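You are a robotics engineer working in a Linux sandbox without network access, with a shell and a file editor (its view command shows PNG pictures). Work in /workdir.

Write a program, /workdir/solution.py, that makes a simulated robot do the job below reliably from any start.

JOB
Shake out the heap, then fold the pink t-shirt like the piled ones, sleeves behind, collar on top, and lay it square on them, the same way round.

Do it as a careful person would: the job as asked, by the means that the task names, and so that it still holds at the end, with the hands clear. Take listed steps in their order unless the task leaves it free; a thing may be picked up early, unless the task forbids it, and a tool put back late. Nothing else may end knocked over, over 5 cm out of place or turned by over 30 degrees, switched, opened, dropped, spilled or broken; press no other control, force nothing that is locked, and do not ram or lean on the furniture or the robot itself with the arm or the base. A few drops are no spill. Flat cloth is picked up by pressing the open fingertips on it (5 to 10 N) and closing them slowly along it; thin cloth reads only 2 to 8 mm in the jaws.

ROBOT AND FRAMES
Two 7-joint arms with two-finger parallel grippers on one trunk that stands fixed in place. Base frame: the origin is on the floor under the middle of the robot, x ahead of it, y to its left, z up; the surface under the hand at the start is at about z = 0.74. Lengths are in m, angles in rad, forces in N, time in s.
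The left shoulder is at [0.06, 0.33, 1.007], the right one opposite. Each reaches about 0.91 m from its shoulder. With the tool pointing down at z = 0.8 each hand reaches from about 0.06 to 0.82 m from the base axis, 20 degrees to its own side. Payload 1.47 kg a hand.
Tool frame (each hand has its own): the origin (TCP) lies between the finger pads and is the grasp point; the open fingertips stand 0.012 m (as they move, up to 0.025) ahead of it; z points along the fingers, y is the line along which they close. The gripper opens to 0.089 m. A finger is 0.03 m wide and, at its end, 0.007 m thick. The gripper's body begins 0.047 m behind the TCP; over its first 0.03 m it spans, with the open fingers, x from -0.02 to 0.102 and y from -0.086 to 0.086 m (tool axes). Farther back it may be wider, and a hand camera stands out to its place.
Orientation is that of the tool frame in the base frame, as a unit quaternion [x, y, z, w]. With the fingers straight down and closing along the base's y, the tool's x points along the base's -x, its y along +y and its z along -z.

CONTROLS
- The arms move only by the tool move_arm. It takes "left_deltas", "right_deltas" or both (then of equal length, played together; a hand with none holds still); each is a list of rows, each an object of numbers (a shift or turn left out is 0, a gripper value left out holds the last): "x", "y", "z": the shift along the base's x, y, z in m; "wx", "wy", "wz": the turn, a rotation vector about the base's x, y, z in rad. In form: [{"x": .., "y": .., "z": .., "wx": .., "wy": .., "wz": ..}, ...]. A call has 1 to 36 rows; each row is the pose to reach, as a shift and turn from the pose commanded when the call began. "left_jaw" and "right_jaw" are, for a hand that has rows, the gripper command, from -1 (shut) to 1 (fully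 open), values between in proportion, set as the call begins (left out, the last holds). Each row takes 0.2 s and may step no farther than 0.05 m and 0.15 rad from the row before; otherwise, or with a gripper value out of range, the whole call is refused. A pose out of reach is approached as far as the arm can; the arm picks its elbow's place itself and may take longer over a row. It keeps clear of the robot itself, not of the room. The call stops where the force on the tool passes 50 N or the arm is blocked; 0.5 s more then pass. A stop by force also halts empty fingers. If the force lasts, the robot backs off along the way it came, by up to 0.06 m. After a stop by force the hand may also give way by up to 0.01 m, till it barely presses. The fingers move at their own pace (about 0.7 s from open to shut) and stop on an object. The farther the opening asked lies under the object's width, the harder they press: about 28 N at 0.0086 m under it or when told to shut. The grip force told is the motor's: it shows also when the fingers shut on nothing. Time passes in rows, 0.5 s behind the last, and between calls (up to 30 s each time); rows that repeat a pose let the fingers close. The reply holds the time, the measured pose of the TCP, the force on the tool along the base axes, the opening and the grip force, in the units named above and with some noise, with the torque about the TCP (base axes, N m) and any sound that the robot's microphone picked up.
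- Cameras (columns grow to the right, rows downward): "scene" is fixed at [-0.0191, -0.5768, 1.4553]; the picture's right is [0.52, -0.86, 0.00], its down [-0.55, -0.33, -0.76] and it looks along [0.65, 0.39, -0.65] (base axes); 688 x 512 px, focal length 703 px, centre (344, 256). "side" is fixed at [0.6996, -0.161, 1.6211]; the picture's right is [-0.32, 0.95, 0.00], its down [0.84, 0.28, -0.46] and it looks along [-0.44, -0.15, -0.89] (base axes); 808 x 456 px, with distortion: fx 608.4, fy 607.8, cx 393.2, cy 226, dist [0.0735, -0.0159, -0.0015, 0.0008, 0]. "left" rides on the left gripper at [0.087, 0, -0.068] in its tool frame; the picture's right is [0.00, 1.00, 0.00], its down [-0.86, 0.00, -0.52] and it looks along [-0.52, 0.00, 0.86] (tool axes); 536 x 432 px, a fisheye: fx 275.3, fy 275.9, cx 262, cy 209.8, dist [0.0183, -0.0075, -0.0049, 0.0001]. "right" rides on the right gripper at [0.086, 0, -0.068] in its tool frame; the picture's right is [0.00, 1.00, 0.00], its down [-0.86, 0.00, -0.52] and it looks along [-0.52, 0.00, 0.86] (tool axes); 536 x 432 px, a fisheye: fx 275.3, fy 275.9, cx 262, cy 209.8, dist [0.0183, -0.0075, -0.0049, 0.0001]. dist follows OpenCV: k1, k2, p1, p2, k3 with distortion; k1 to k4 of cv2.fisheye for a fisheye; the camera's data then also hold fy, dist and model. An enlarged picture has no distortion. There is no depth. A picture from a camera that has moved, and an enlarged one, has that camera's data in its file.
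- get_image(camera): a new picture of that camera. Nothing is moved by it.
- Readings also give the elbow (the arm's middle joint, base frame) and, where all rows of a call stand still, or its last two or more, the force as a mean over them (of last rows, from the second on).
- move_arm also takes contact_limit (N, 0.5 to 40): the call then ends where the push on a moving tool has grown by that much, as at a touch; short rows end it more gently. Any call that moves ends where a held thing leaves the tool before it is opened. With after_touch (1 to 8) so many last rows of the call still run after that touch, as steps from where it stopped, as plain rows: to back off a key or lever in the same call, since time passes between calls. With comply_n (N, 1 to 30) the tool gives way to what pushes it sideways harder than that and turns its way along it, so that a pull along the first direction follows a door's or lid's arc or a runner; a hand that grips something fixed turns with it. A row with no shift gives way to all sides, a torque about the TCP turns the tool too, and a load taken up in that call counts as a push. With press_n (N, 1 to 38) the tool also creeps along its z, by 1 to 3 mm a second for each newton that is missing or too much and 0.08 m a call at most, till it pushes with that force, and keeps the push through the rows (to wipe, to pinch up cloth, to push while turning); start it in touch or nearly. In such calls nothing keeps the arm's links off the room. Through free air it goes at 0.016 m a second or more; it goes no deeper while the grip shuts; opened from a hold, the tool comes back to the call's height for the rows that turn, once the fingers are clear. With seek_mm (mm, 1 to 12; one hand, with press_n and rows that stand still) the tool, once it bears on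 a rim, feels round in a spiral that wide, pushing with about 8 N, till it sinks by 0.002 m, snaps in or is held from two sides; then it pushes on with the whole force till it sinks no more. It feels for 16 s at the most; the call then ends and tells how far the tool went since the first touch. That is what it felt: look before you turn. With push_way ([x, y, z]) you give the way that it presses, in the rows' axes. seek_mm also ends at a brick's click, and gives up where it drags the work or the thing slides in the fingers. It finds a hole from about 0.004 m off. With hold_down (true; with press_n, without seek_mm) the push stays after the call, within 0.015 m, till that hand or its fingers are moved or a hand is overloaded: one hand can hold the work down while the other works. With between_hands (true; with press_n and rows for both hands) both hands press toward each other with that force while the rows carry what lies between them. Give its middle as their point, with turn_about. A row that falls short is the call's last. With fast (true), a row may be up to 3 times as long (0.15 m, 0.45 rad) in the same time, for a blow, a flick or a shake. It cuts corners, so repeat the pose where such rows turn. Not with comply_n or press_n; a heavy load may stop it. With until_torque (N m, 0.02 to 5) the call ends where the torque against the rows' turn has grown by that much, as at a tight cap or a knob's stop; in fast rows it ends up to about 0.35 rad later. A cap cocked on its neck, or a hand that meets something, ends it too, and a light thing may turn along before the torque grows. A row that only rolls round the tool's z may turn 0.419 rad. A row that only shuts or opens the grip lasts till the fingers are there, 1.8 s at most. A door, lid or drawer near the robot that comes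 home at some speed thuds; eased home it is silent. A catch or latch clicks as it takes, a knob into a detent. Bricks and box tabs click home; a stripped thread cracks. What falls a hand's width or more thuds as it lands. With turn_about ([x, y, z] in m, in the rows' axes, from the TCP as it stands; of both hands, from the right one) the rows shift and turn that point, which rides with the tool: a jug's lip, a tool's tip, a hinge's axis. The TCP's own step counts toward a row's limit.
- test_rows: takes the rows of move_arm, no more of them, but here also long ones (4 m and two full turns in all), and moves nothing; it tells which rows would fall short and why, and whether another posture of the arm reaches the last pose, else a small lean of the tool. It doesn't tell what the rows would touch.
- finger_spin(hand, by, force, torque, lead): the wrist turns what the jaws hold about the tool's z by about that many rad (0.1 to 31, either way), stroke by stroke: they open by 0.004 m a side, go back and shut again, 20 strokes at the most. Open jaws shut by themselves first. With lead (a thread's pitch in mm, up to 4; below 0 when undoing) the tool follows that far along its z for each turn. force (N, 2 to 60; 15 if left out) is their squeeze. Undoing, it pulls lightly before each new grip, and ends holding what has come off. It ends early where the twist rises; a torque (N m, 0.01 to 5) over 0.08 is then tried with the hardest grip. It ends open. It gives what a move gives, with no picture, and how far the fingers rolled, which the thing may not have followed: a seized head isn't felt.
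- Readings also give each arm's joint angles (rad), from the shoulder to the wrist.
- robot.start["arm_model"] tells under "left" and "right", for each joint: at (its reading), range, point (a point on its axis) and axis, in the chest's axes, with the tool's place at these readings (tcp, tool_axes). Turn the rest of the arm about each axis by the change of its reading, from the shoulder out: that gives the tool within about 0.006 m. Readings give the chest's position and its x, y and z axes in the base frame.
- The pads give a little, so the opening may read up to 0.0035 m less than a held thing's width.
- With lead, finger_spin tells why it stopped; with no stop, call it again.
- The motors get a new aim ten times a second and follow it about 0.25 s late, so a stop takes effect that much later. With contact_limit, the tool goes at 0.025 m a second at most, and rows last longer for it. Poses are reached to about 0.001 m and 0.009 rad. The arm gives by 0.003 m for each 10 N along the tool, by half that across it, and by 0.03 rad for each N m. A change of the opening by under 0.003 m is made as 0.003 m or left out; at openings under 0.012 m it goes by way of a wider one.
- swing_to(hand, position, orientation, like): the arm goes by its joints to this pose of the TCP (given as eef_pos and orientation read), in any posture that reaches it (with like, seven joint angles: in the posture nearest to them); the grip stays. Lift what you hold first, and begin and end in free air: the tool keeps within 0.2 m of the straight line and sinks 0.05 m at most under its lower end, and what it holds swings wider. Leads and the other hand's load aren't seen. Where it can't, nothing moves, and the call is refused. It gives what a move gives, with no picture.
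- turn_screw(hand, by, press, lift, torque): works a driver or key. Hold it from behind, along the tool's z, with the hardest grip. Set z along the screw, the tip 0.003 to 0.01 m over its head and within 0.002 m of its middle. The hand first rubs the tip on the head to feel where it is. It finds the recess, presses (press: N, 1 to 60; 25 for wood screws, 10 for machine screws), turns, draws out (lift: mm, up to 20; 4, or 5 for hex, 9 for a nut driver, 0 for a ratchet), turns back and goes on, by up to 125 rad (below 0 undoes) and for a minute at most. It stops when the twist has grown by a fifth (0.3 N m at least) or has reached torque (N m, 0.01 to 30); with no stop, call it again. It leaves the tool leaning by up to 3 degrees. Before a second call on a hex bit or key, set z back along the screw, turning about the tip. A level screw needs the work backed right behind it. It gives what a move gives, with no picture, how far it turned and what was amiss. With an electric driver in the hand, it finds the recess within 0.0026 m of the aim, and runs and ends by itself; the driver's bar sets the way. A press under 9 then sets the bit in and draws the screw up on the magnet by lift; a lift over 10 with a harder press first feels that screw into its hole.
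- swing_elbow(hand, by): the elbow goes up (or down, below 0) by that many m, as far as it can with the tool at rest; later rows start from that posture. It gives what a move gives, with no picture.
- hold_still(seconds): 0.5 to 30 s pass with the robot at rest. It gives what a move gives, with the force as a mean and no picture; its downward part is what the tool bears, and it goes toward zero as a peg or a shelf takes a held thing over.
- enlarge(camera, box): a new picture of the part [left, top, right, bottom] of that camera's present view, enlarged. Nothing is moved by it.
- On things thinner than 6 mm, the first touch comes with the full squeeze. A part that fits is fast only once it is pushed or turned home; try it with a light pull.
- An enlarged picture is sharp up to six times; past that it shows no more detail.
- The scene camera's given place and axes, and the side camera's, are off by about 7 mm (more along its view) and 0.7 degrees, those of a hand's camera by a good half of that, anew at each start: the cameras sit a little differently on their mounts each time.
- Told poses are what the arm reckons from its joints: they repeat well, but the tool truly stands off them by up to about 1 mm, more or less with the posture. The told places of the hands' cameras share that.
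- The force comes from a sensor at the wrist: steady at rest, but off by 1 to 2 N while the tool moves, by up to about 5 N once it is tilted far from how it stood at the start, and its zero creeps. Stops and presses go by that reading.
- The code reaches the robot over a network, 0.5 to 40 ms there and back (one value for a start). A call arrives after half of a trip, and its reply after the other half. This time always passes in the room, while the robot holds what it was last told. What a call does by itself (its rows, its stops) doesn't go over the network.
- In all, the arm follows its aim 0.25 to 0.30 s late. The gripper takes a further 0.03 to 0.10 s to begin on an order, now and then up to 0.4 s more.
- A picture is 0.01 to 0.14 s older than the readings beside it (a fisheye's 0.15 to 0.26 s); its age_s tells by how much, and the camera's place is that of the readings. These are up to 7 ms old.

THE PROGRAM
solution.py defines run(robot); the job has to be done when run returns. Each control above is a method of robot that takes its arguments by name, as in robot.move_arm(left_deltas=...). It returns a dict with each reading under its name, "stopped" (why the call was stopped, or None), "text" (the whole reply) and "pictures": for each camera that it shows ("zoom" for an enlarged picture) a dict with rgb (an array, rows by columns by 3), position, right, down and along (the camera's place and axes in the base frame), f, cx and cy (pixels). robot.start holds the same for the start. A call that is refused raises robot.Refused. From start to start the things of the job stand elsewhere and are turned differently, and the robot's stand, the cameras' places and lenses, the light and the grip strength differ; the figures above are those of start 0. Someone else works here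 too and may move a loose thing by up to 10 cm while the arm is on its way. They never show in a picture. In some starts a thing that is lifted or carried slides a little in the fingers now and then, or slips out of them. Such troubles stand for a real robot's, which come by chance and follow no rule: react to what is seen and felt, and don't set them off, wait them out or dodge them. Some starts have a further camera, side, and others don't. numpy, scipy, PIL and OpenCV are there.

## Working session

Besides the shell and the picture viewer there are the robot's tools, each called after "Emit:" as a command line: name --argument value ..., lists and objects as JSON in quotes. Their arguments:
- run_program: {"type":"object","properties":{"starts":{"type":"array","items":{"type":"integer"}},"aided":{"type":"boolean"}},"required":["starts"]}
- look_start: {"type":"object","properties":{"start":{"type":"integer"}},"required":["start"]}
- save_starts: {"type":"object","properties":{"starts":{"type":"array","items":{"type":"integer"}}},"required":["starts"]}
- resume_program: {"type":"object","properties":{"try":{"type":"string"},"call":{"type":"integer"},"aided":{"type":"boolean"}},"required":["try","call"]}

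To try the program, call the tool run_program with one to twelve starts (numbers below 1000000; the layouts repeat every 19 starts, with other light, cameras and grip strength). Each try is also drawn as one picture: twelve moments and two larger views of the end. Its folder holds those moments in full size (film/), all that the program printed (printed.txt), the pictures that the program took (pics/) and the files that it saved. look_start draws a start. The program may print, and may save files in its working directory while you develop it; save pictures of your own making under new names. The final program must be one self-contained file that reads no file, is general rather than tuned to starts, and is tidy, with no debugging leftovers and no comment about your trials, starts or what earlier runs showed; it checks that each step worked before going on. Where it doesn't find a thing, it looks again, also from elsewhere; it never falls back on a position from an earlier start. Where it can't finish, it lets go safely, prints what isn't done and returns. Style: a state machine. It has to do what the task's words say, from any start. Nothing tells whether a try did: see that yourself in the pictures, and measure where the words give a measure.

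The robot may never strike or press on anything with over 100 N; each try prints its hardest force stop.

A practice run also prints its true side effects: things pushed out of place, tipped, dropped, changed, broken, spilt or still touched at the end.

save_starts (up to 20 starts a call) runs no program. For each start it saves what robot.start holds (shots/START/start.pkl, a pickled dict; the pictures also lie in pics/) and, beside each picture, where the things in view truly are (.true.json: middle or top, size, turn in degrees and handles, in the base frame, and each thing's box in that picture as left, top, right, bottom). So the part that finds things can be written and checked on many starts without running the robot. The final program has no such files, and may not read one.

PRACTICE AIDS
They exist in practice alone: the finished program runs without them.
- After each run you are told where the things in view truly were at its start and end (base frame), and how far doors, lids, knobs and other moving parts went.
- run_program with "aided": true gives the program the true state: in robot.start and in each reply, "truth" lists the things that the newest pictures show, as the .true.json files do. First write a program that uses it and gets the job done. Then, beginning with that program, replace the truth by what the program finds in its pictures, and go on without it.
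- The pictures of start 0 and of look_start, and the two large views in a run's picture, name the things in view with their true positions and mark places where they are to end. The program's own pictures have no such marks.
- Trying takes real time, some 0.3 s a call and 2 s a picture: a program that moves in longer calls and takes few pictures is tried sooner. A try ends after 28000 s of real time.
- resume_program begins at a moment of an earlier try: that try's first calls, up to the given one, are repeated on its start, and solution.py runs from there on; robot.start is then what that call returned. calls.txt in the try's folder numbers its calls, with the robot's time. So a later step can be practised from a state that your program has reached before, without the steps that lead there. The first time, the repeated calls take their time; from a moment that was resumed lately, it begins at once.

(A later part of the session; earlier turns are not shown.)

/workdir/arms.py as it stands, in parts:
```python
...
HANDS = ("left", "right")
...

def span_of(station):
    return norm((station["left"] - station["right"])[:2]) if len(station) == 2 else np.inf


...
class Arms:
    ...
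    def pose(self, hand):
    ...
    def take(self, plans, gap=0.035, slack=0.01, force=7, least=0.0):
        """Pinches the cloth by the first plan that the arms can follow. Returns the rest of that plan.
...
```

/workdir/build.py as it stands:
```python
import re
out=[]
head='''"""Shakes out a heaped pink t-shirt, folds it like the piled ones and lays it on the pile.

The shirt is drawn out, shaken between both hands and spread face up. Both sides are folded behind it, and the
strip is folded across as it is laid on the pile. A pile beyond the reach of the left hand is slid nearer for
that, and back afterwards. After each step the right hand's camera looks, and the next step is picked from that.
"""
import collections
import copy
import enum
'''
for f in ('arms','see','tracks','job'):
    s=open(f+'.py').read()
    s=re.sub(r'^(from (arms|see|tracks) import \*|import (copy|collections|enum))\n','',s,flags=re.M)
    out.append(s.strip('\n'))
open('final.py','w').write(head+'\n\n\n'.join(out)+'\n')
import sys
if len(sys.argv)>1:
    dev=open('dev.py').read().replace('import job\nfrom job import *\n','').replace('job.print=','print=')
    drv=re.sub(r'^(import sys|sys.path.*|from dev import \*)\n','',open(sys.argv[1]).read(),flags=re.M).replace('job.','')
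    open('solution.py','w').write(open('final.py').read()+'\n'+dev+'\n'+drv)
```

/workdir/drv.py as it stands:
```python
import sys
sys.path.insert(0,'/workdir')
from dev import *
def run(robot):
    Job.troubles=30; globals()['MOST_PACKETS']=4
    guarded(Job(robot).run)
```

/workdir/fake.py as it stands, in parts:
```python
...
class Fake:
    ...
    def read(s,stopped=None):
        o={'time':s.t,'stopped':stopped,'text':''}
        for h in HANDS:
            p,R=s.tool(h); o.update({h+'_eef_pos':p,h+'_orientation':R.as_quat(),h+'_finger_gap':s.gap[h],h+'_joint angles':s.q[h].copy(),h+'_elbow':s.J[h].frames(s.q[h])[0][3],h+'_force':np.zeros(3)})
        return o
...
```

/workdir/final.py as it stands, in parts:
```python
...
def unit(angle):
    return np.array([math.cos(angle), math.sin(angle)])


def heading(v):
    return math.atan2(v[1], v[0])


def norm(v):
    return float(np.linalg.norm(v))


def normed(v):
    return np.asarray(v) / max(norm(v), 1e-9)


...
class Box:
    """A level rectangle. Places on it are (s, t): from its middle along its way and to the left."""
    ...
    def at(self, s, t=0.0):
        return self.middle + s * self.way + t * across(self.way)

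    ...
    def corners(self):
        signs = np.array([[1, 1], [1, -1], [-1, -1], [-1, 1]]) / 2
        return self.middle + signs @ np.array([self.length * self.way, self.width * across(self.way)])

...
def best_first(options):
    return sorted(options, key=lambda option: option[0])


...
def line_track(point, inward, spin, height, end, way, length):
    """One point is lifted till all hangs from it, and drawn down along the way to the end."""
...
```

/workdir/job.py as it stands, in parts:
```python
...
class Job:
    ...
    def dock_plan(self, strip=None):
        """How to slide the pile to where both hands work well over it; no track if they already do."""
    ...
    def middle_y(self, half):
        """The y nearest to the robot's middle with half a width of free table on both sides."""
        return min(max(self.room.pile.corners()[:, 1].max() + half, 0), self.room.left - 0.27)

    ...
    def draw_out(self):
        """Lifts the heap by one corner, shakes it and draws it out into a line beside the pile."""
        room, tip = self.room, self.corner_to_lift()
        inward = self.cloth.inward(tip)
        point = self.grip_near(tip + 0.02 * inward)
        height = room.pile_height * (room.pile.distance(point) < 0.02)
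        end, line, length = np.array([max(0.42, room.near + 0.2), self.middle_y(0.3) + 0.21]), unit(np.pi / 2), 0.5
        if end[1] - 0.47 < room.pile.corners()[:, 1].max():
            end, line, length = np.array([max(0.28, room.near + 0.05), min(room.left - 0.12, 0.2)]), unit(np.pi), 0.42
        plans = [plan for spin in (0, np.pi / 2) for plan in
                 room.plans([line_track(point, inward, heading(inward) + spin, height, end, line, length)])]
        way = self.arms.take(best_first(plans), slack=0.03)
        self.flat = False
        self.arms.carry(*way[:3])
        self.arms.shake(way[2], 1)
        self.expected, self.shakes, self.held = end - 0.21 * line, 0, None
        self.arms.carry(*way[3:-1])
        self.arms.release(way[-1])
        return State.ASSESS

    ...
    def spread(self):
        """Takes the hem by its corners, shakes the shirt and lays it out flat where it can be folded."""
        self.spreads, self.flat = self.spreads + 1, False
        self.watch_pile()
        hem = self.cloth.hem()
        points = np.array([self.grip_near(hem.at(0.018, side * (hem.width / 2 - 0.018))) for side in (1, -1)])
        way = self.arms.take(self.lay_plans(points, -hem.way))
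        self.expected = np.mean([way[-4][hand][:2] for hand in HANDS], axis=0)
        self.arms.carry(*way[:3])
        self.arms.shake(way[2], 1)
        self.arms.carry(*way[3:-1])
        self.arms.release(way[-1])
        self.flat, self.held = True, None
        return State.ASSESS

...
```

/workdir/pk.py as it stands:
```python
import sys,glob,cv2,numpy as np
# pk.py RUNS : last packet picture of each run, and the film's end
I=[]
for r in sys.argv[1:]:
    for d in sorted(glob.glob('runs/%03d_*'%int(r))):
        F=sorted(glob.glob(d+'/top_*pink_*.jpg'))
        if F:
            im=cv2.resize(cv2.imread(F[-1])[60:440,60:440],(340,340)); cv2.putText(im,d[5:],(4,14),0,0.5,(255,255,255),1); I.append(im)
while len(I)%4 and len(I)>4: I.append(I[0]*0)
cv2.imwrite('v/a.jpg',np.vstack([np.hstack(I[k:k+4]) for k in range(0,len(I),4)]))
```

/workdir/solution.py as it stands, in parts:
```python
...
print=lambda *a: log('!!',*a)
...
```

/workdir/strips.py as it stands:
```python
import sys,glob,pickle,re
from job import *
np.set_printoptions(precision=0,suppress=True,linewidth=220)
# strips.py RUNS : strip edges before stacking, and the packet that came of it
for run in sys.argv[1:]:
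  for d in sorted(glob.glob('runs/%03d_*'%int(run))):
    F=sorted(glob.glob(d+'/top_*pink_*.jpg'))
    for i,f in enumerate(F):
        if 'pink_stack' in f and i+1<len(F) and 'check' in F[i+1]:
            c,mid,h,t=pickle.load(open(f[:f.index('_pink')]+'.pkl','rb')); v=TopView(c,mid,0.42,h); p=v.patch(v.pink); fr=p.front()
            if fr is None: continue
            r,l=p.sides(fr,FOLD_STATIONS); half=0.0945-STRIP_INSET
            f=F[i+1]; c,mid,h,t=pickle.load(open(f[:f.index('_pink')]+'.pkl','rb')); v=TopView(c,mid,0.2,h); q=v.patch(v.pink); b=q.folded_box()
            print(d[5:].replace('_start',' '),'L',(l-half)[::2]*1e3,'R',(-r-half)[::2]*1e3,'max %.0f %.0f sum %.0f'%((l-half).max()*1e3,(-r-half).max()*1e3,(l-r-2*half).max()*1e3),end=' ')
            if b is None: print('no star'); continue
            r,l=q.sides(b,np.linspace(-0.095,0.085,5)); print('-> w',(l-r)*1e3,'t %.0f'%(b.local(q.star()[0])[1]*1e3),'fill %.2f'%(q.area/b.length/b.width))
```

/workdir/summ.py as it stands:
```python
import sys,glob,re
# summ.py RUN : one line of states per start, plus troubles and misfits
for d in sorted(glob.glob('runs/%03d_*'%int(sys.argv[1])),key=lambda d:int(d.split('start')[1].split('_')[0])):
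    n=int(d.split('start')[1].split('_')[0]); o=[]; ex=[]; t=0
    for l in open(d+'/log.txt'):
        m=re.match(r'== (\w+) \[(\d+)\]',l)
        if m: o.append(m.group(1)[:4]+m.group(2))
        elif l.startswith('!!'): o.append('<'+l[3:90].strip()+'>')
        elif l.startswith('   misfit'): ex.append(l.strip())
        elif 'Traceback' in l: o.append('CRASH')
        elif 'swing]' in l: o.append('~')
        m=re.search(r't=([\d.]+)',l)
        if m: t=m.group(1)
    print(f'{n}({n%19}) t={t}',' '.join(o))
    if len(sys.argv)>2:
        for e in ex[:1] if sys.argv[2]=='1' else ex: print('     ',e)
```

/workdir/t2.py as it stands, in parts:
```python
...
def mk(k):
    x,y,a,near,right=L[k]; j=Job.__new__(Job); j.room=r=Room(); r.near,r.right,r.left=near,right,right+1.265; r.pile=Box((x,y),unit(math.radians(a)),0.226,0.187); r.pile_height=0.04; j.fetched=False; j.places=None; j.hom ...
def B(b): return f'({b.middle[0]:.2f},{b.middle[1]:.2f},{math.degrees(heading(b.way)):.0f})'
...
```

```bash
cd /workdir; cat > t12.py <<'E'
from t2 import *
def one(k):
    j=mk(k); room=j.room; o=f'{k} '
    for name,pile in (('home',room.pile),('dock',j.dock_plan()[1])):
        room.pile=pile
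        point=pile.at(0.095,0.075); inward=normed(pile.middle-point); height=0.04
        end, line, length = np.array([max(0.42, room.near + 0.2), j.middle_y(0.3) + 0.21]), unit(np.pi / 2), 0.5
        if end[1] - 0.47 < room.pile.corners()[:, 1].max():
            end, line, length = np.array([max(0.28, room.near + 0.05), min(room.left - 0.12, 0.2)]), unit(np.pi), 0.42
        plans = [plan for spin in (0, np.pi / 2) for plan in room.plans([line_track(point, inward, heading(inward) + spin, height, end, line, length)])]
        o+=f' {name} end {end} {line.round()} '+' '.join(f'{list(p[1][0])[0][0]}{p[0]:.1f}' for p in best_first(plans))
    return o
if __name__=='__main__':
    with Pool() as p:
        for o in p.imap(one,L): print(o,flush=True)
E
python t12.py | cut -c1-200
```

```text
0  home end [0.438 0.21 ] [0. 1.] r0.0 r0.0 dock end [0.288 0.156] [-1.  0.] l0.2 l0.2 r0.3 r0.3 l0.3 r0.3
1  home end [0.42  0.123] [0. 1.] r0.0 r0.2 r0.3 dock end [0.28  0.063] [-1.  0.] r0.2 r0.2 l0.3 r0.3
2  home end [0.42  0.392] [0. 1.] r0.1 l0.1 r0.1 l0.1 r0.1 l0.3 dock end [0.42  0.289] [0. 1.] r0.0 r0.1 r0.1 l0.2
3  home end [0.42 0.21] [0. 1.] r0.0 r0.0 dock end [0.28 0.2 ] [-1.  0.] l0.1 l0.1 r0.3 r0.3 l0.3 r0.4
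4  home end [0.534 0.299] [0. 1.] r0.1 r0.1 r0.2 l0.9 dock end [0.534 0.418] [0. 1.] l0.4
5  home end [0.44  0.295] [0. 1.] r0.0 r0.1 r0.1 l0.4 dock end [0.44  0.357] [0. 1.] r0.0 r0.1 r0.1 l0.2
6  home end [0.42  0.379] [0. 1.] r0.1 r0.1 l0.1 l0.1 r0.1 l0.5 dock end [0.42  0.379] [0. 1.] r0.1 r0.1 l0.1 l0.1 r0.1 l0.5
7  home end [0.489 0.413] [0. 1.] l0.1 l0.1 r0.2 l0.5 dock end [0.489 0.413] [0. 1.] l0.1 l0.1 r0.2 l0.5
8  home end [0.588 0.277] [0. 1.] r0.1 r0.1 r0.3 dock end [0.588 0.482] [0. 1.] l0.5 l0.9
9  home end [0.477 0.364] [0. 1.] r0.1 r0.1 r0.3 l0.3 dock end [0.477 0.364] [0. 1.] r0.1 r0.1 r0.3 l0.3
10  home end [0.486 0.175] [0. 1.] r0.0 r0.0 dock end [0.336 0.115] [-1.  0.] l0.2 l0.3 r0.3 r0.3 r0.3 l0.4
11  home end [0.489 0.18 ] [0. 1.] r0.0 r0.0 dock end [0.339 0.12 ] [-1.  0.] l0.3 r0.3 r0.3 r0.3
12  home end [0.45  0.205] [0. 1.] r0.0 r0.0 dock end [0.3   0.145] [-1.  0.] l0.1 l0.1 r0.2 r0.3 l0.3 r0.3
13  home end [0.45 0.21] [0. 1.] r0.0 r0.0 dock end [0.3   0.165] [-1.  0.] l0.2 l0.3 r0.3 r0.3 r0.3 l0.4
14  home end [0.45  0.409] [0. 1.] r0.1 r0.1 l0.2 l0.3 r0.3 l0.6 dock end [0.45  0.409] [0. 1.] r0.1 r0.1 l0.2 l0.3 r0.3 l0.6
15  home end [0.49  0.205] [0. 1.] r0.0 r0.0 dock end [0.34  0.145] [-1.  0.] l0.2 r0.3 r0.4 r0.4
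16  home end [0.48  0.175] [0. 1.] r0.0 r0.1 r0.5 dock end [0.33  0.115] [-1.  0.] r0.3 r0.3 r0.3 l0.4
17  home end [0.48 0.21] [0. 1.] r0.0 r0.1 r0.3 dock end [0.33  0.165] [-1.  0.] l0.3 r0.4 r0.4 r0.4
18  home end [0.53 0.29] [0. 1.] r0.1 r0.1 r0.2 dock end [0.53  0.336] [0. 1.] r0.1 r0.1 r0.2 l0.5 l1.0
```

```bash
cd /workdir; python - <<'E'
s=open('job.py').read()
s=s.replace("""        plans = [plan for spin in (0, np.pi / 2) for plan in
                 room.plans([line_track(point, inward, heading(inward) + spin, height, end, line, length)])]
        way = self.arms.take(best_first(plans), slack=0.03)
""","""        plans = [(cost + 4 * short, plan) for short in (0, 0.15) for spin in heading(inward) + np.array([0, np.pi / 2])
                 for cost, plan in room.plans([line_track(point, inward, spin, height, end - short * line, line, length)])]
        way = self.arms.take(best_first(plans), slack=0.03)
""")
s=s.replace("""        self.expected, self.shakes, self.held = end - 0.21 * line, 0, None
""","""        self.expected, self.shakes, self.held = middle_of(way[-1]) - 0.21 * line, 0, None
""")
s=s.replace("self.expected = np.mean([way[-4][hand][:2] for hand in HANDS], axis=0)","self.expected = middle_of(way[-4])")
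open('job.py','w').write(s)
s=open('arms.py').read()
s=s.replace("def span_of(station):","""def middle_of(station):
    return np.mean([pose[:2] for pose in station.values()], axis=0)


def span_of(station):""")
open('arms.py','w').write(s)
E
python build.py drv.py; timeout 500 python fake.py 47 156,160
```

```text
047_start156 cpu 49 swings 4 short 0 swivel R 1.1 L 0.5 J3 R 0.6 L 0.6 wall 0.19 surv draw shak spre fold fold fetc stac chec <The shirt is taken off the pile again: a part of it sticks out.> draw draw END
047_start160 cpu 32 swings 18 short 0 swivel R 0.7 L 0.9 J3 R 1.4 L 1.1 wall 0.27 surv draw shak shak spre fold fold fetc stac chec <The shirt is taken off the pile again: a part of it sticks out.> draw retu shak spre fold fold fetc stac chec <The shirt is taken off the pile again: it does not fit the pile's edge> draw END
```

Emit:
run_program --starts '[171,172,173,174,176,179,180,181,182,184,186,188]' --aided true

```text
start 171: the program ran to its end; ended at 344 s after 195 calls; force stops 0; side effects: none; picture: runs/064_start171/film.png
truly, at the start (base frame, m): pink t-shirt middle [0.555, -0.417, 0.766], its own corners (two of the hem, then the upper outer ends) [[0.572, -0.425, 0.741], [0.543, -0.365, 0.741], [0.525, -0.327, 0.745], [0.614, -0.496, 0.741]], the middle of its top edge [0.565, -0.302, 0.741], 23% lying open; folded teal t-shirt middle [0.441, -0.633, 0.771], turned -89.0 degrees; folded purple t-shirt middle [0.448, -0.632, 0.75], turned -90.0 degrees
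truly, at the end (base frame, m): pink t-shirt middle [0.435, -0.639, 0.798], its own corners (two of the hem, then the upper outer ends) [[0.514, -0.62, 0.788], [0.542, -0.679, 0.786], [0.483, -0.631, 0.804], [0.466, -0.666, 0.804]], the middle of its top edge [0.541, -0.637, 0.783], 25% lying open; folded teal t-shirt middle [0.446, -0.631, 0.771], turned -92.0 degrees; folded purple t-shirt middle [0.452, -0.637, 0.75], turned -93.0 degrees

start 172: the program ran to its end; ended at 463 s after 280 calls; force stops 0; side effects: none; picture: runs/064_start172/film.png
truly, at the start (base frame, m): pink t-shirt middle [0.473, -0.442, 0.766], its own corners (two of the hem, then the upper outer ends) [[0.491, -0.447, 0.741], [0.455, -0.391, 0.741], [0.431, -0.357, 0.745], [0.543, -0.512, 0.741]], the middle of its top edge [0.467, -0.327, 0.741], 24% lying open
truly, at the end (base frame, m): pink t-shirt middle [0.388, -0.787, 0.797], its own corners (two of the hem, then the upper outer ends) [[0.507, -0.806, 0.786], [0.427, -0.907, 0.786], [0.453, -0.782, 0.805], [0.401, -0.823, 0.796]], the middle of its top edge [0.481, -0.839, 0.783], 27% lying open; folded teal t-shirt middle [0.4, -0.794, 0.771], turned -125.0 degrees; folded purple t-shirt middle [0.399, -0.796, 0.75], turned -126.0 degrees

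start 173: the program ran to its end; ended at 768 s after 464 calls; force stops 0; side effects: none; picture: runs/064_start173/film.png
truly, at the start (base frame, m): pink t-shirt middle [0.481, 0.069, 0.766], its own corners (two of the hem, then the upper outer ends) [[0.5, 0.065, 0.741], [0.459, 0.118, 0.741], [0.432, 0.15, 0.745], [0.556, 0.005, 0.741]], the middle of its top edge [0.466, 0.183, 0.741], 24% lying open; folded teal t-shirt middle [0.349, -0.228, 0.771], turned -81.0 degrees; folded purple t-shirt middle [0.357, -0.22, 0.75], turned -82.0 degrees
truly, at the end (base frame, m): pink t-shirt middle [0.33, -0.228, 0.796], its own corners (two of the hem, then the upper outer ends) [[0.405, -0.195, 0.789], [0.413, -0.229, 0.793], [0.385, -0.2, 0.794], [0.373, -0.259, 0.795]], the middle of its top edge [0.444, -0.206, 0.783], 27% lying open; folded teal t-shirt middle [0.342, -0.224, 0.771], turned -84.0 degrees; folded purple t-shirt middle [0.351, -0.222, 0.75], turned -85.0 degrees

start 174: the program ran to its end; ended at 286 s after 163 calls; force stops 0; side effects: none; picture: runs/064_start174/film.png
truly, at the start (base frame, m): pink t-shirt middle [0.4, -0.232, 0.766], its own corners (two of the hem, then the upper outer ends) [[0.417, -0.239, 0.741], [0.385, -0.181, 0.741], [0.364, -0.144, 0.745], [0.464, -0.308, 0.741]], the middle of its top edge [0.403, -0.117, 0.741], 24% lying open; folded teal t-shirt middle [0.343, -0.56, 0.771], turned -80.0 degrees; folded purple t-shirt middle [0.351, -0.552, 0.75], turned -81.0 degrees
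truly, at the end (base frame, m): pink t-shirt middle [0.336, -0.559, 0.797], its own corners (two of the hem, then the upper outer ends) [[0.437, -0.476, 0.794], [0.444, -0.588, 0.793], [0.373, -0.547, 0.788], [0.376, -0.596, 0.809]], the middle of its top edge [0.439, -0.56, 0.787], 26% lying open; folded teal t-shirt middle [0.347, -0.554, 0.771], turned -83.0 degrees; folded purple t-shirt middle [0.356, -0.552, 0.75], turned -84.0 degrees

start 176: the program ran to its end; ended at 273 s after 155 calls; force stops 0; side effects: none; picture: runs/064_start176/film.png
truly, at the start (base frame, m): pink t-shirt middle [0.42, 0.003, 0.766], its own corners (two of the hem, then the upper outer ends) [[0.434, -0.011, 0.741], [0.426, 0.056, 0.741], [0.42, 0.097, 0.745], [0.451, -0.091, 0.741]], the middle of its top edge [0.466, 0.108, 0.741], 24% lying open; folded teal t-shirt middle [0.457, -0.325, 0.771], turned -99.0 degrees; folded purple t-shirt middle [0.463, -0.333, 0.75], turned -100.0 degrees
truly, at the end (base frame, m): pink t-shirt middle [0.451, -0.33, 0.796], its own corners (two of the hem, then the upper outer ends) [[0.56, -0.313, 0.788], [0.554, -0.385, 0.788], [0.508, -0.302, 0.79], [0.482, -0.363, 0.798]], the middle of its top edge [0.555, -0.33, 0.787], 26% lying open; folded teal t-shirt middle [0.454, -0.33, 0.771], turned -100.0 degrees; folded purple t-shirt middle [0.459, -0.341, 0.75], turned -101.0 degrees

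start 179: the program ran to its end; ended at 335 s after 202 calls; force stops 0; side effects: none; picture: runs/064_start179/film.png
truly, at the start (base frame, m): pink t-shirt middle [0.637, -0.123, 0.766], its own corners (two of the hem, then the upper outer ends) [[0.654, -0.132, 0.741], [0.628, -0.07, 0.741], [0.611, -0.031, 0.745], [0.693, -0.204, 0.741]], the middle of its top edge [0.652, -0.009, 0.741], 24% lying open; folded teal t-shirt middle [0.682, -0.345, 0.771], turned -80.0 degrees; folded purple t-shirt middle [0.69, -0.337, 0.75], turned -81.0 degrees
truly, at the end (base frame, m): pink t-shirt middle [0.678, -0.35, 0.796], its own corners (two of the hem, then the upper outer ends) [[0.768, -0.292, 0.79], [0.789, -0.35, 0.795], [0.725, -0.304, 0.794], [0.73, -0.389, 0.802]], the middle of its top edge [0.783, -0.346, 0.794], 27% lying open; folded teal t-shirt middle [0.685, -0.346, 0.771], turned -82.0 degrees; folded purple t-shirt middle [0.694, -0.343, 0.75], turned -83.0 degrees

start 180: the program ran to its end; ended at 241 s after 138 calls; force stops 0; side effects: none; picture: runs/064_start180/film.png
truly, at the start (base frame, m): pink t-shirt middle [0.512, 0.03, 0.766], its own corners (two of the hem, then the upper outer ends) [[0.527, 0.019, 0.741], [0.51, 0.083, 0.741], [0.498, 0.124, 0.745], [0.556, -0.059, 0.741]], the middle of its top edge [0.542, 0.141, 0.741], 24% lying open; folded teal t-shirt middle [0.559, -0.263, 0.771], turned -77.0 degrees; folded purple t-shirt middle [0.566, -0.255, 0.75], turned -78.0 degrees
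truly, at the end (base frame, m): pink t-shirt middle [0.546, -0.272, 0.798], its own corners (two of the hem, then the upper outer ends) [[0.622, -0.242, 0.789], [0.662, -0.288, 0.792], [0.594, -0.253, 0.802], [0.592, -0.31, 0.799]], the middle of its top edge [0.652, -0.253, 0.783], 25% lying open; folded teal t-shirt middle [0.559, -0.263, 0.771], turned -77.0 degrees; folded purple t-shirt middle [0.566, -0.255, 0.75], turned -78.0 degrees

start 181: the program ran to its end; ended at 940 s after 511 calls; force stops 0; side effects: none; picture: runs/064_start181/film.png
truly, at the start (base frame, m): pink t-shirt middle [0.583, -0.382, 0.766], its own corners (two of the hem, then the upper outer ends) [[0.602, -0.385, 0.741], [0.557, -0.336, 0.741], [0.528, -0.305, 0.745], [0.663, -0.44, 0.741]], the middle of its top edge [0.559, -0.27, 0.741], 24% lying open; folded teal t-shirt middle [0.446, -0.706, 0.771], turned -89.0 degrees; folded purple t-shirt middle [0.454, -0.704, 0.75], turned -90.0 degrees
truly, at the end (base frame, m): pink t-shirt middle [0.441, -0.704, 0.797], its own corners (two of the hem, then the upper outer ends) [[0.529, -0.687, 0.79], [0.545, -0.742, 0.786], [0.496, -0.7, 0.8], [0.475, -0.726, 0.8]], the middle of its top edge [0.548, -0.707, 0.783], 25% lying open; folded teal t-shirt middle [0.454, -0.698, 0.771], turned -93.0 degrees; folded purple t-shirt middle [0.46, -0.705, 0.75], turned -94.0 degrees

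start 182: the program ran to its end; ended at 376 s after 247 calls; force stops 0; side effects: none; picture: runs/064_start182/film.png
truly, at the start (base frame, m): pink t-shirt middle [0.573, -0.449, 0.766], its own corners (two of the hem, then the upper outer ends) [[0.589, -0.458, 0.741], [0.565, -0.396, 0.741], [0.55, -0.357, 0.745], [0.625, -0.532, 0.741]], the middle of its top edge [0.592, -0.335, 0.741], 24% lying open
truly, at the end (base frame, m): pink t-shirt middle [0.508, 0.051, 0.749], its own corners (two of the hem, then the upper outer ends) [[0.28, 0.064, 0.741], [0.284, 0.029, 0.741], [0.605, 0.111, 0.741], [0.617, 0.038, 0.745]], the middle of its top edge [0.704, 0.07, 0.742], 46% lying open

start 184: the program ran to its end; ended at 367 s after 198 calls; force stops 0; side effects: none; picture: runs/064_start184/film.png
truly, at the start (base frame, m): pink t-shirt middle [0.485, -0.392, 0.766], its own corners (two of the hem, then the upper outer ends) [[0.503, -0.398, 0.741], [0.467, -0.341, 0.741], [0.444, -0.306, 0.745], [0.553, -0.463, 0.741]], the middle of its top edge [0.481, -0.277, 0.741], 24% lying open; folded teal t-shirt middle [0.459, -0.636, 0.771], turned -85.0 degrees; folded purple t-shirt middle [0.468, -0.631, 0.75], turned -86.0 degrees
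truly, at the end (base frame, m): pink t-shirt middle [0.458, -0.633, 0.795], its own corners (two of the hem, then the upper outer ends) [[0.523, -0.6, 0.799], [0.549, -0.653, 0.793], [0.511, -0.608, 0.786], [0.506, -0.672, 0.802]], the middle of its top edge [0.569, -0.633, 0.783], 28% lying open; folded teal t-shirt middle [0.47, -0.627, 0.771], turned -87.0 degrees; folded purple t-shirt middle [0.479, -0.628, 0.75], turned -88.0 degrees

start 186: the program ran to its end; ended at 1609 s after 994 calls; force stops 0; side effects: none; picture: runs/064_start186/film.png
truly, at the start (base frame, m): pink t-shirt middle [0.542, -0.384, 0.766], its own corners (two of the hem, then the upper outer ends) [[0.56, -0.392, 0.741], [0.529, -0.332, 0.741], [0.51, -0.295, 0.745], [0.603, -0.462, 0.741]], the middle of its top edge [0.549, -0.27, 0.741], 24% lying open; folded teal t-shirt middle [0.548, -0.711, 0.771], turned -69.0 degrees; folded purple t-shirt middle [0.554, -0.708, 0.75], turned -70.0 degrees
truly, at the end (base frame, m): pink t-shirt middle [0.406, -0.012, 0.755], its own corners (two of the hem, then the upper outer ends) [[0.391, -0.066, 0.745], [0.367, -0.259, 0.751], [0.495, -0.121, 0.75], [0.393, 0.102, 0.741]], the middle of its top edge [0.511, 0.124, 0.742], 49% lying open; folded teal t-shirt middle [0.57, -0.706, 0.771], turned -77.0 degrees; folded purple t-shirt middle [0.58, -0.703, 0.75], turned -78.0 degrees
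  return _methods._mean(a, axis=axis, dtype=dtype,
  ret = um.true_divide(

start 188: the program ran to its end; ended at 390 s after 215 calls; force stops 0; side effects: none; picture: runs/064_start188/film.png
truly, at the start (base frame, m): pink t-shirt middle [0.543, -0.332, 0.766], its own corners (two of the hem, then the upper outer ends) [[0.56, -0.34, 0.741], [0.533, -0.279, 0.741], [0.515, -0.241, 0.745], [0.601, -0.412, 0.741]], the middle of its top edge [0.556, -0.217, 0.741], 24% lying open; folded teal t-shirt middle [0.499, -0.637, 0.771], turned -101.0 degrees; folded purple t-shirt middle [0.505, -0.643, 0.75], turned -102.0 degrees
truly, at the end (base frame, m): pink t-shirt middle [0.494, -0.618, 0.8], its own corners (two of the hem, then the upper outer ends) [[0.607, -0.608, 0.786], [0.542, -0.641, 0.8], [0.56, -0.631, 0.811], [0.508, -0.659, 0.787]], the middle of its top edge [0.602, -0.63, 0.784], 26% lying open; folded teal t-shirt middle [0.506, -0.63, 0.771], turned -105.0 degrees; folded purple t-shirt middle [0.509, -0.638, 0.75], turned -105.0 degrees
```

```bash
cd /workdir; python summ.py 64; python strips.py 64
```

```text
171(0) t=343.7 surv0 draw17 shak31 draw47 shak61 shak77 spre93 ~ ~ fold112 ~ ~ fold127 fetc140 ~ ~ ~ stac157 chec176 ~ ~ retu181 chec192 <The pink t-shirt lies folded on the pile.>
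172(1) t=462.7 surv0 draw20 shak34 shak50 shak66 draw82 shak96 ~ ~ shak114 ~ ~ ~ spre133 ~ draw151 shak165 spre181 ~ fold199 fold212 ~ ~ ~ ~ fetc229 ~ ~ ~ stac246 chec260 ~ retu264 ~ ~ chec277 <The pink t-shirt lies folded on the pile.>
173(2) t=768.4 surv0 ~ ~ ~ draw20 ~ ~ shak36 shak52 shak68 draw84 shak98 shak114 spre130 ~ fold148 fold161 fetc174 stac188 chec202 <The shirt is taken off the pile again: a part of it sticks out.> draw205 ~ ~ retu221 ~ ~ ~ shak241 shak257 shak273 spre289 fold306 draw319 shak333 shak349 spre365 fold382 ~ fold396 ~ ~ fetc411 ~ ~ stac427 chec446 retu449 ~ chec461 <The pink t-shirt lies folded on the pile.>
174(3) t=286.0 surv0 draw17 shak31 shak47 spre63 ~ ~ ~ fold83 fold96 ~ ~ ~ fetc112 ~ ~ stac128 chec142 ~ ~ retu147 ~ ~ chec160 <The pink t-shirt lies folded on the pile.>
176(5) t=273.3 surv0 ~ ~ ~ draw20 shak34 shak50 spre66 fold83 fold96 fetc109 stac123 chec137 ~ retu141 chec152 <The pink t-shirt lies folded on the pile.>
179(8) t=334.7 surv0 ~ ~ ~ draw20 shak34 shak50 draw66 shak80 shak96 spre112 fold129 fold142 ~ ~ fetc157 stac171 chec185 retu188 chec199 <The pink t-shirt lies folded on the pile.>
180(9) t=241.0 surv0 ~ ~ draw19 ~ shak34 shak50 spre66 fold83 fold96 ~ ~ ~ fetc112 stac115 chec134 ~ <The pink t-shirt lies folded on the pile.>
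181(10) t=940.2 surv0 draw17 shak31 draw47 shak61 shak77 shak93 spre109 draw126 shak140 shak156 shak172 draw188 shak202 ~ ~ ~ shak221 spre237 ~ ~ ~ draw257 shak271 shak287 shak303 draw319 ~ ~ shak335 shak351 draw367 shak381 shak397 spre413 ~ fold431 fold444 fetc457 ~ ~ ~ ~ stac475 chec494 retu497 chec508 <The pink t-shirt lies folded on the pile.>
182(11) t=375.5 surv0 draw17 shak31 shak47 spre63 fold80 fold93 fetc106 <FETCH_PILE: the pile cannot be slid that way> fetc113 <FETCH_PILE: the pile cannot be slid that way> fetc120 <FETCH_PILE: the pile cannot be slid that way> fetc127 <FETCH_PILE: the pile cannot be slid that way> fetc134 <FETCH_PILE: the pile cannot be slid that way> fetc141 <FETCH_PILE: the pile cannot be slid that way> fetc148 <FETCH_PILE: the pile cannot be slid that way> fetc155 <FETCH_PILE: the pile cannot be slid that way> fetc162 <FETCH_PILE: the pile cannot be slid that way> fetc169 <FETCH_PILE: the pile cannot be slid that way> fetc176 <FETCH_PILE: the pile cannot be slid that way> fetc183 <FETCH_PILE: the pile cannot be slid that way> fetc190 <FETCH_PILE: the pile cannot be slid that way> fetc197 <FETCH_PILE: the pile cannot be slid that way> fetc204 <FETCH_PILE: the pile cannot be slid that way> fetc211 <FETCH_PILE: the pile cannot be slid that way> fetc218 <FETCH_PILE: the pile cannot be slid that way> fetc225 <FETCH_PILE: the pile cannot be slid that way> fetc232 <FETCH_PILE: the pile cannot be slid that way> fetc239 <FETCH_PILE: the pile cannot be slid that way> <Not done: FETCH_PILE failed too often. The pink t-shirt does not lie neatly on the pile>
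184(13) t=366.6 surv0 draw17 shak31 <SHAKE_OUT: a hand holds no cloth> draw46 shak60 draw76 shak90 spre106 ~ ~ fold125 fold138 fetc151 stac165 chec179 ~ ~ retu184 chec195 <The pink t-shirt lies folded on the pile.>
186(15) t=1608.8 surv0 draw20 shak34 draw50 shak64 shak80 ~ ~ spre98 ~ ~ ~ ~ ~ fold120 fold133 fetc146 stac160 ~ ~ ~ ~ ~ chec179 ~ <The shirt is taken off the pile again: it does not fit the pile's edges.> draw183 retu197 shak214 shak230 shak246 draw262 shak276 spre292 ~ ~ draw311 shak325 spre341 fold358 fold371 fetc384 ~ ~ ~ ~ stac402 chec416 ~ <The shirt is taken off the pile again: it does not fit the pile's edges.> draw420 retu434 spre451 ~ ~ ~ draw471 shak485 ~ ~ shak503 spre519 ~ ~ draw538 shak552 shak568 spre584 ~ ~ fold603 fold616 fetc629 stac643 chec657 retu660 chec671 <The shirt is taken off the pile again: a part of it sticks out.> draw674 retu688 ~ ~ retu707 retu724 retu741 retu758 retu775 retu792 retu809 retu826 retu843 retu860 retu877 retu894 retu911 retu928 retu945 retu962 retu979 <Not done: RETURN_PILE failed too often. The pink t-shirt does not lie neatly on the pil>
188(17) t=389.9 surv0 draw20 shak34 <SHAKE_OUT: a hand holds no cloth> draw49 shak63 shak79 shak95 spre111 fold128 fold141 ~ ~ ~ ~ fetc158 stac172 chec196 ~ ~ retu201 chec212 <The pink t-shirt lies folded on the pile.>
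064 171 L [-6. -6. -5. -6. -7. -7. -4. -1.] R [ 1. -1.  0.  0. -0. -1. -2. -5.] max -1 1 sum -4 -> w [159. 161. 165. 170. 167.] t 1 fill 0.93
064 172 L [ -8.  -9. -10. -11. -11. -11. -11. -13.] R [13. 13. 13. 12.  9. 12. 17. 21.] max -8 21 sum 8 -> w [169. 174. 183. 190. 190.] t 13 fill 0.87
064 173 L [-12. -10. -12. -13. -12. -10.  -7.  -3.] R [10.  9.  8.  7.  6.  4.  4.  3.] max -3 10 sum 0 -> w [163. 171. 184. 196. 195.] t 4 fill 0.84
064 173 L [-16. -16. -14. -13. -14. -12.  -8.  -5.] R [11. 12. 12. 13. 14. 11. 11. 10.] max -5 14 sum 5 -> w [173. 173. 177. 179. 173.] t 11 fill 0.92
064 174 L [ 7.  8.  7.  6.  6.  6.  9. 16.] R [-8. -8. -7. -8. -8. -9. -9. -9.] max 16 -6 sum 7 -> w [171. 170. 173. 176. 174.] t -11 fill 0.92
064 176 L [-12. -11.  -9.  -8. -10.  -8.  -6.  -2.] R [ 3.  6.  8.  7.  7.  4.  2. -3.] max -2 8 sum -1 -> w [168. 165. 177. 182. 177.] t 5 fill 0.89
064 179 L [-4. -4. -5. -5. -5. -3.  3.  8.] R [-1. -0. -0. -1. -2. -4. -4. -7.] max 8 -0 sum 1 -> w [168. 173. 180. 189. 195.] t -1 fill 0.87
064 180 L [ 5.  4.  5.  6.  6.  5.  7. 13.] R [ -7.  -6.  -6.  -5.  -6.  -8. -10. -13.] max 13 -5 sum 0 -> w [164. 164. 169. 173. 169.] t -7 fill 0.89
064 181 L [ 2. -1. -3. -4. -6. -6. -3. -3.] R [  2.  -6.  -6.  -6.  -7.  -9. -10. -13.] max 2 2 sum 4 -> w [157. 155. 163. 170. 169.] t -2 fill 0.89
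064 184 L [-0. -1. -1. -2. -4. -1.  1.  5.] R [ 5.  5.  5.  4.  3.  2.  1. -1.] max 5 5 sum 6 -> w [176. 180. 186. 194. 194.] t -2 fill 0.89
064 186 L [15. 10.  7.  3.  1.  1. -0. -2.] R [ 6.  4.  1. -2. -7. -7. -4.  1.] max 15 6 sum 20 -> w [176. 182. 195. 214. 211.] t 2 fill 0.83
064 186 L [25. 20. 13. 12.  8.  4.  2.  1.] R [ -2.  -6.  -9. -13. -18. -10.  -6.  -1.] max 25 -1 sum 23 -> w [174. 182. 197. 213. 215.] t -9 fill 0.86
064 186 L [ 2.  8.  7.  8.  8. 10. 13. 11.] R [-1.  0.  1.  1.  2.  1. -0. -2.] max 13 2 sum 13 -> w [182. 190. 200. 210. 205.] t -8 fill 0.88
064 188 L [ -3.  -4.  -5.  -5.  -5.  -4.  -7. -13.] R [-2. -1.  0. -0. -4. -2. -3.  3.] max -3 3 sum -5 -> w [170. 170. 171. 171. 162.] t 5 fill 0.89
```

```bash
cd /workdir; grep -E "LOOK|room|!!" runs/064_start182/log.txt | head -14 | cut -c1-210; echo; grep -E "LOOK|room|!!|==|misfit" runs/064_start186/log.txt | sed -n '1,3p;/\[629\]/,/\[741\]/p' | cut -c1-250; echo;  grep -E "LOOK.*pile|==.*(fetch|retu|stack)|misfit" runs/064_start186/log.txt | head -24 | cut -c1-170
```

```text
LOOK 1 pile (0.561,-0.752,24,0.215x0.178) ([0.559, -0.751, 0.771], 23.0)
room [ 0.286 -1.041  0.229  0.04 ]
LOOK 2 [17] at [ 0.573 -0.449] area 0.035 hems [] front None None {'lies_open': 0.24, 'top_z': 0.813}
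LOOK 3 [31] at [ 0.48  -0.049] area 0.061 hems [] front None None {'lies_open': 0.42, 'top_z': 0.786}
LOOK 4 [47] at [ 0.601 -0.025] area 0.081 hems [] front None None {'lies_open': 0.55, 'top_z': 0.775}
LOOK 5 [63] at [ 0.6   -0.046] area 0.100 hems [(0.11, '(0.445,-0.033,-7,0.000x0.308)')] front None None {'lies_open': 0.66, 'top_z': 0.772}
LOOK 6 pile (0.562,-0.753,24,0.217x0.178) ([0.559, -0.751, 0.771], 23.0)
LOOK 7 [80] at [0.504 0.06 ] area 0.137 hems [(0.08, '(0.287,0.052,1,0.000x0.297)')] front (0.583,0.066,3,0.000x0.000) 0.0 {'lies_open': 0.92, 'top_z': 0.764}
LOOK 8 [93] at [0.502 0.077] area 0.104 hems [] front (0.587,0.036,3,0.000x0.000) 0.0 {'lies_open': 0.69, 'top_z': 0.763}
LOOK 9 [106] at [0.499 0.047] area 0.069 hems [] front (0.586,0.055,0,0.000x0.000) 0.0 {'lies_open': 0.46, 'top_z': 0.77}
LOOK 10 pile (0.562,-0.754,24,0.217x0.179) ([0.559, -0.751, 0.771], 23.0)
!! FETCH_PILE: the pile cannot be slid that way
LOOK 11 [113] at [0.502 0.049] area 0.069 hems [] front (0.589,0.058,0,0.000x0.000) 0.0 {'lies_open': 0.46, 'top_z': 0.77}
LOOK 12 pile (0.562,-0.753,24,0.217x0.178) ([0.559, -0.751, 0.771], 23.0)

== survey [0] t=0.0
LOOK 1 pile (0.547,-0.707,23,0.219x0.181) ([0.548, -0.711, 0.771], 21.0)
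room [ 0.235 -1.033  0.223  0.04 ]
LOOK 54 [629] at [0.469 0.006] area 0.075 hems [] front (0.559,0.002,0,0.000x0.000) 0.0 {'lies_open': 0.5, 'top_z': 0.768}
== fetch_pile [629] t=1092.8
LOOK 55 pile (0.552,-0.694,14,0.219x0.181) ([0.554, -0.697, 0.771], 12.0)
LOOK 56 pile (0.520,-0.247,-3,0.220x0.181) ([0.521, -0.249, 0.771], -5.0)
== stack [643] t=1118.6
LOOK 57 [646] at [0.469 0.007] area 0.075 hems [] front (0.558,0.003,1,0.000x0.000) 0.0 {'lies_open': 0.5, 'top_z': 0.768}
== check [657] t=1150.0
LOOK 58 [660] at [ 0.514 -0.249] area 0.042 hems [] front None None {'lies_open': 0.29, 'top_z': 0.817}
   misfit [-0.006  0.002  0.008  0.015] (0.516,-0.249,-5,0.228x0.211) w [0.184 0.191 0.203 0.211 0.209] fill 0.88 crease 0.09 [ 0.076  0.036  0.086 -0.047  0.034  0.013  0.051 -0.015]
== return_pile [660] t=1152.5
LOOK 59 [671] at [ 0.561 -0.699] area 0.042 hems [] front None None {'lies_open': 0.29, 'top_z': 0.816}
   misfit [ 0.078 -0.053 -0.42   0.465] (0.562,-0.698,11,0.229x0.213) w [0.    0.087 0.189 0.203 0.211] fill 0.71 crease 0.00 [ 0.136 -0.391  0.167 -0.47   0.1   -0.425  0.125 -0.449]
== check [671] t=1175.3
LOOK 60 [674] at [ 0.561 -0.7  ] area 0.042 hems [] front None None {'lies_open': 0.29, 'top_z': 0.816}
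   misfit [-0.005  0.002  0.008  0.016] (0.562,-0.699,11,0.229x0.213) w [0.184 0.191 0.203 0.211 0.211] fill 0.88 crease 0.08 [ 0.077  0.035  0.085 -0.05   0.033  0.012  0.05  -0.018]
!! The shirt is taken off the pile again: a part of it sticks out.
== draw_out [674] t=1177.0
LOOK 61 [688] at [ 0.417 -0.018] area 0.075 hems [] front None None {'lies_open': 0.49, 'top_z': 0.783}
== return_pile [688] t=1203.8
LOOK 62 pile (0.564,-0.690,12,0.219x0.181) ([0.566, -0.693, 0.771], 10.0)
LOOK 63 pile (0.568,-0.703,15,0.219x0.181) ([0.57, -0.705, 0.771], 13.0)
LOOK 64 [707] at [ 0.418 -0.018] area 0.075 hems [] front None None {'lies_open': 0.49, 'top_z': 0.783}
== return_pile [707] t=1228.8
LOOK 65 pile (0.569,-0.703,15,0.220x0.181) ([0.57, -0.705, 0.771], 13.0)
LOOK 66 pile (0.568,-0.703,15,0.219x0.181) ([0.57, -0.705, 0.771], 13.0)
LOOK 67 [724] at [ 0.418 -0.018] area 0.075 hems [] front None None {'lies_open': 0.49, 'top_z': 0.783}
== return_pile [724] t=1250.8
LOOK 68 pile (0.568,-0.703,15,0.219x0.181) ([0.57, -0.705, 0.771], 13.0)
LOOK 69 pile (0.569,-0.703,15,0.220x0.181) ([0.57, -0.705, 0.771], 13.0)
LOOK 70 [741] at [ 0.418 -0.018] area 0.075 hems [] front None None {'lies_open': 0.49, 'top_z': 0.783}

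LOOK 1 pile (0.547,-0.707,23,0.219x0.181) ([0.548, -0.711, 0.771], 21.0)
LOOK 8 pile (0.547,-0.708,23,0.220x0.181) ([0.548, -0.711, 0.771], 21.0)
== fetch_pile [146] t=245.5
LOOK 12 pile (0.547,-0.708,23,0.220x0.181) ([0.548, -0.711, 0.771], 21.0)
LOOK 13 pile (0.471,-0.233,-2,0.219x0.181) ([0.473, -0.235, 0.771], -3.0)
== stack [160] t=269.6
   misfit [-0.003  0.003  0.005  0.021] (0.467,-0.238,-5,0.231x0.216) w [0.176 0.183 0.198 0.213 0.212] fill 0.85 crease 0.10 [ 0.081  0.054  0.08  -0.107  0.021  0.03   
== return_pile [197] t=333.9
LOOK 17 pile (0.471,-0.233,-2,0.219x0.180) ([0.473, -0.235, 0.771], -4.0)
LOOK 18 pile (0.562,-0.697,21,0.219x0.181) ([0.564, -0.699, 0.771], 19.0)
LOOK 25 pile (0.562,-0.697,21,0.220x0.181) ([0.564, -0.699, 0.771], 19.0)
LOOK 29 pile (0.562,-0.697,21,0.220x0.181) ([0.564, -0.699, 0.771], 19.0)
== fetch_pile [384] t=661.2
LOOK 33 pile (0.562,-0.697,21,0.221x0.181) ([0.564, -0.699, 0.771], 19.0)
LOOK 34 pile (0.488,-0.236,-1,0.219x0.181) ([0.49, -0.239, 0.771], -2.0)
== stack [402] t=692.9
   misfit [-0.008 -0.     0.013  0.015] (0.484,-0.238,0,0.221x0.216) w [0.179 0.185 0.201 0.215 0.216] fill 0.86 crease 0.15 [ 0.092  0.079  0.068 -0.07   0.029 -0.012  0
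== return_pile [434] t=745.9
LOOK 38 pile (0.488,-0.237,-1,0.220x0.180) ([0.49, -0.239, 0.771], -2.0)
LOOK 39 pile (0.552,-0.695,14,0.220x0.181) ([0.554, -0.697, 0.771], 12.0)
LOOK 41 pile (0.553,-0.695,14,0.220x0.182) ([0.554, -0.697, 0.771], 12.0)
LOOK 46 pile (0.553,-0.695,14,0.220x0.181) ([0.554, -0.697, 0.771], 12.0)
LOOK 51 pile (0.553,-0.695,14,0.220x0.181) ([0.554, -0.697, 0.771], 12.0)
== fetch_pile [629] t=1092.8
```

```bash
cd /workdir; python pk.py 64 >/dev/null 2>&1; python - <<'E'
import glob,cv2,numpy as np
I=[]
for d in sorted(glob.glob('runs/064_*')):
    for f in sorted(glob.glob(d+'/top_*pink_check.jpg')):
        if d.endswith(('186',)) or f==sorted(glob.glob(d+'/top_*pink_check.jpg'))[-1]:
            im=cv2.resize(cv2.imread(f)[60:440,60:440],(270,270)); cv2.putText(im,d[-3:]+' '+f.split('top_')[1][:2],(4,14),0,0.5,(255,255,255),1); I.append(im)
while len(I)%5: I.append(I[0]*0)
cv2.imwrite('v/a.jpg',np.vstack([np.hstack(I[k:k+5]) for k in range(0,len(I),5)]))
E
```

```text
(no output)
```

View /workdir/v/a.jpg

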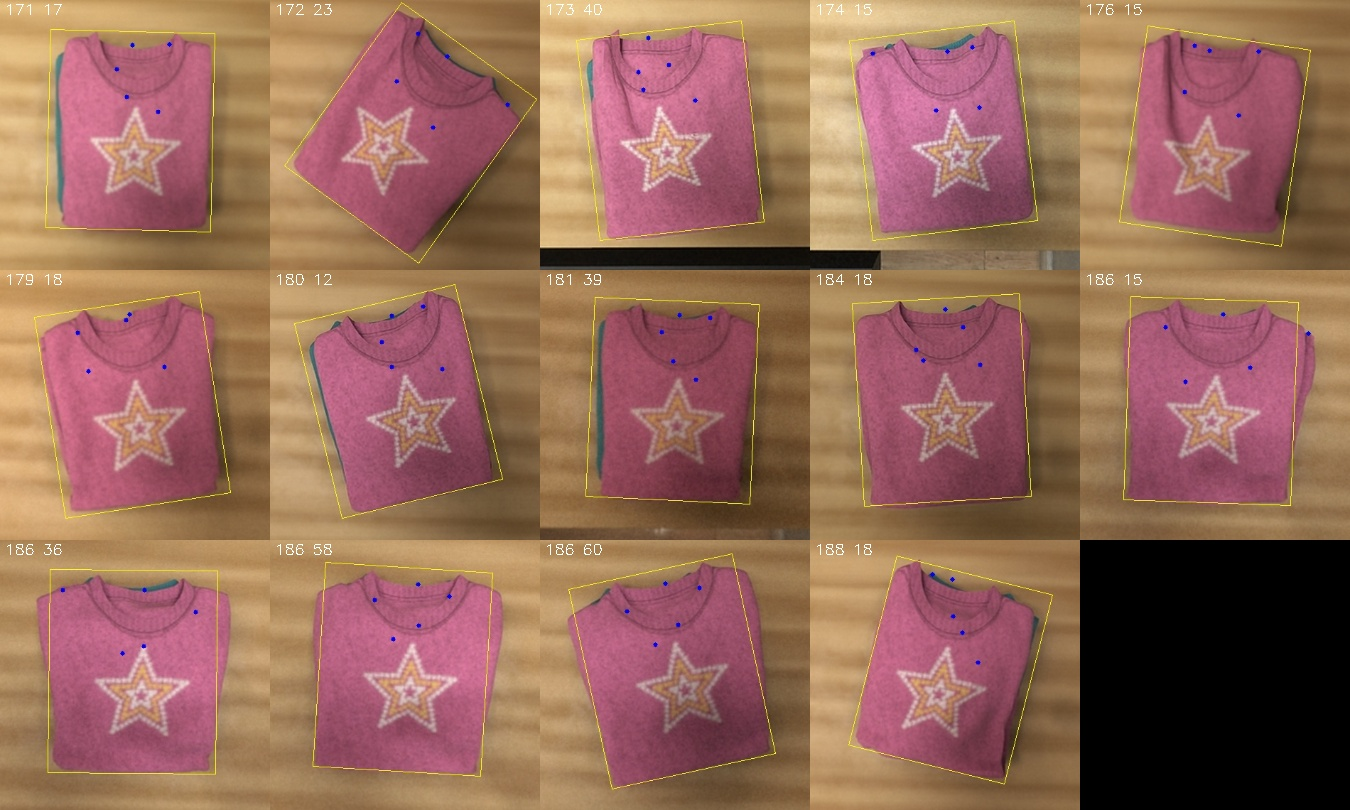

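```bash
cd /workdir; grep -h -m1 -A0 "misfit" runs/064_start*/log.txt | cut -c1-50; cat > t13.py <<'E'
from t2 import *
j=mk(11); r=j.room; r.near,r.right,r.left=0.286,-1.041,0.229
for mid,L_,W in (((0.561,-0.752),0.225,0.186),((0.562,-0.754),0.227,0.187)):
  for a in (23.6,24.4):
    r.pile=Box(mid,unit(math.radians(a)),L_,W)
    for strip in (None,Box((0.5,0.05),unit(0),0.44,0.17)):
        t=time.time()
        try: tr,e=j.dock_plan(strip); print(mid,a,bool(strip),B(e),norm(tr[0][3:5]),round(time.time()-t))
        except Trouble as e: print(mid,a,bool(strip),e,round(time.time()-t))
E
python t13.py
```

```text
   misfit [-0.004  0.001 -0.012 -0.004] (0.437,-0.
--
   misfit [-0.002  0.001  0.005  0.003] (0.509,-0.
--
   misfit [-0.004  0.007  0.01   0.008] (0.348,-0.
--
   misfit [-0.005 -0.003 -0.002 -0.004] (0.328,-0.
--
   misfit [-0.001 -0.007  0.002 -0.002] (0.468,-0.
--
   misfit [-0.002 -0.003 -0.002  0.01 ] (0.661,-0.
--
   misfit [-0.001  0.001 -0.013  0.002] (0.556,-0.
--
   misfit [-0.007  0.002 -0.01  -0.001] (0.461,-0.
--
   misfit [-0.004  0.005  0.     0.009] (0.447,-0.
--
   misfit [-0.003  0.003  0.005  0.021] (0.467,-0.
--
   misfit [-0.002  0.001  0.001 -0.003] (0.533,-0.
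(0.561, -0.752) 23.6 False (0.48,-0.24,-4) 0.3 0
(0.561, -0.752) 23.6 True (0.48,-0.24,-4) 0.3 0
(0.561, -0.752) 24.4 False (0.47,-0.25,-4) 0.3 0
(0.561, -0.752) 24.4 True (0.47,-0.25,-4) 0.3 0
(0.562, -0.754) 23.6 False the pile cannot be slid that way 1
(0.562, -0.754) 23.6 True the pile cannot be slid that way 1
(0.562, -0.754) 24.4 False the pile cannot be slid that way 1
(0.562, -0.754) 24.4 True the pile cannot be slid that way 1
```

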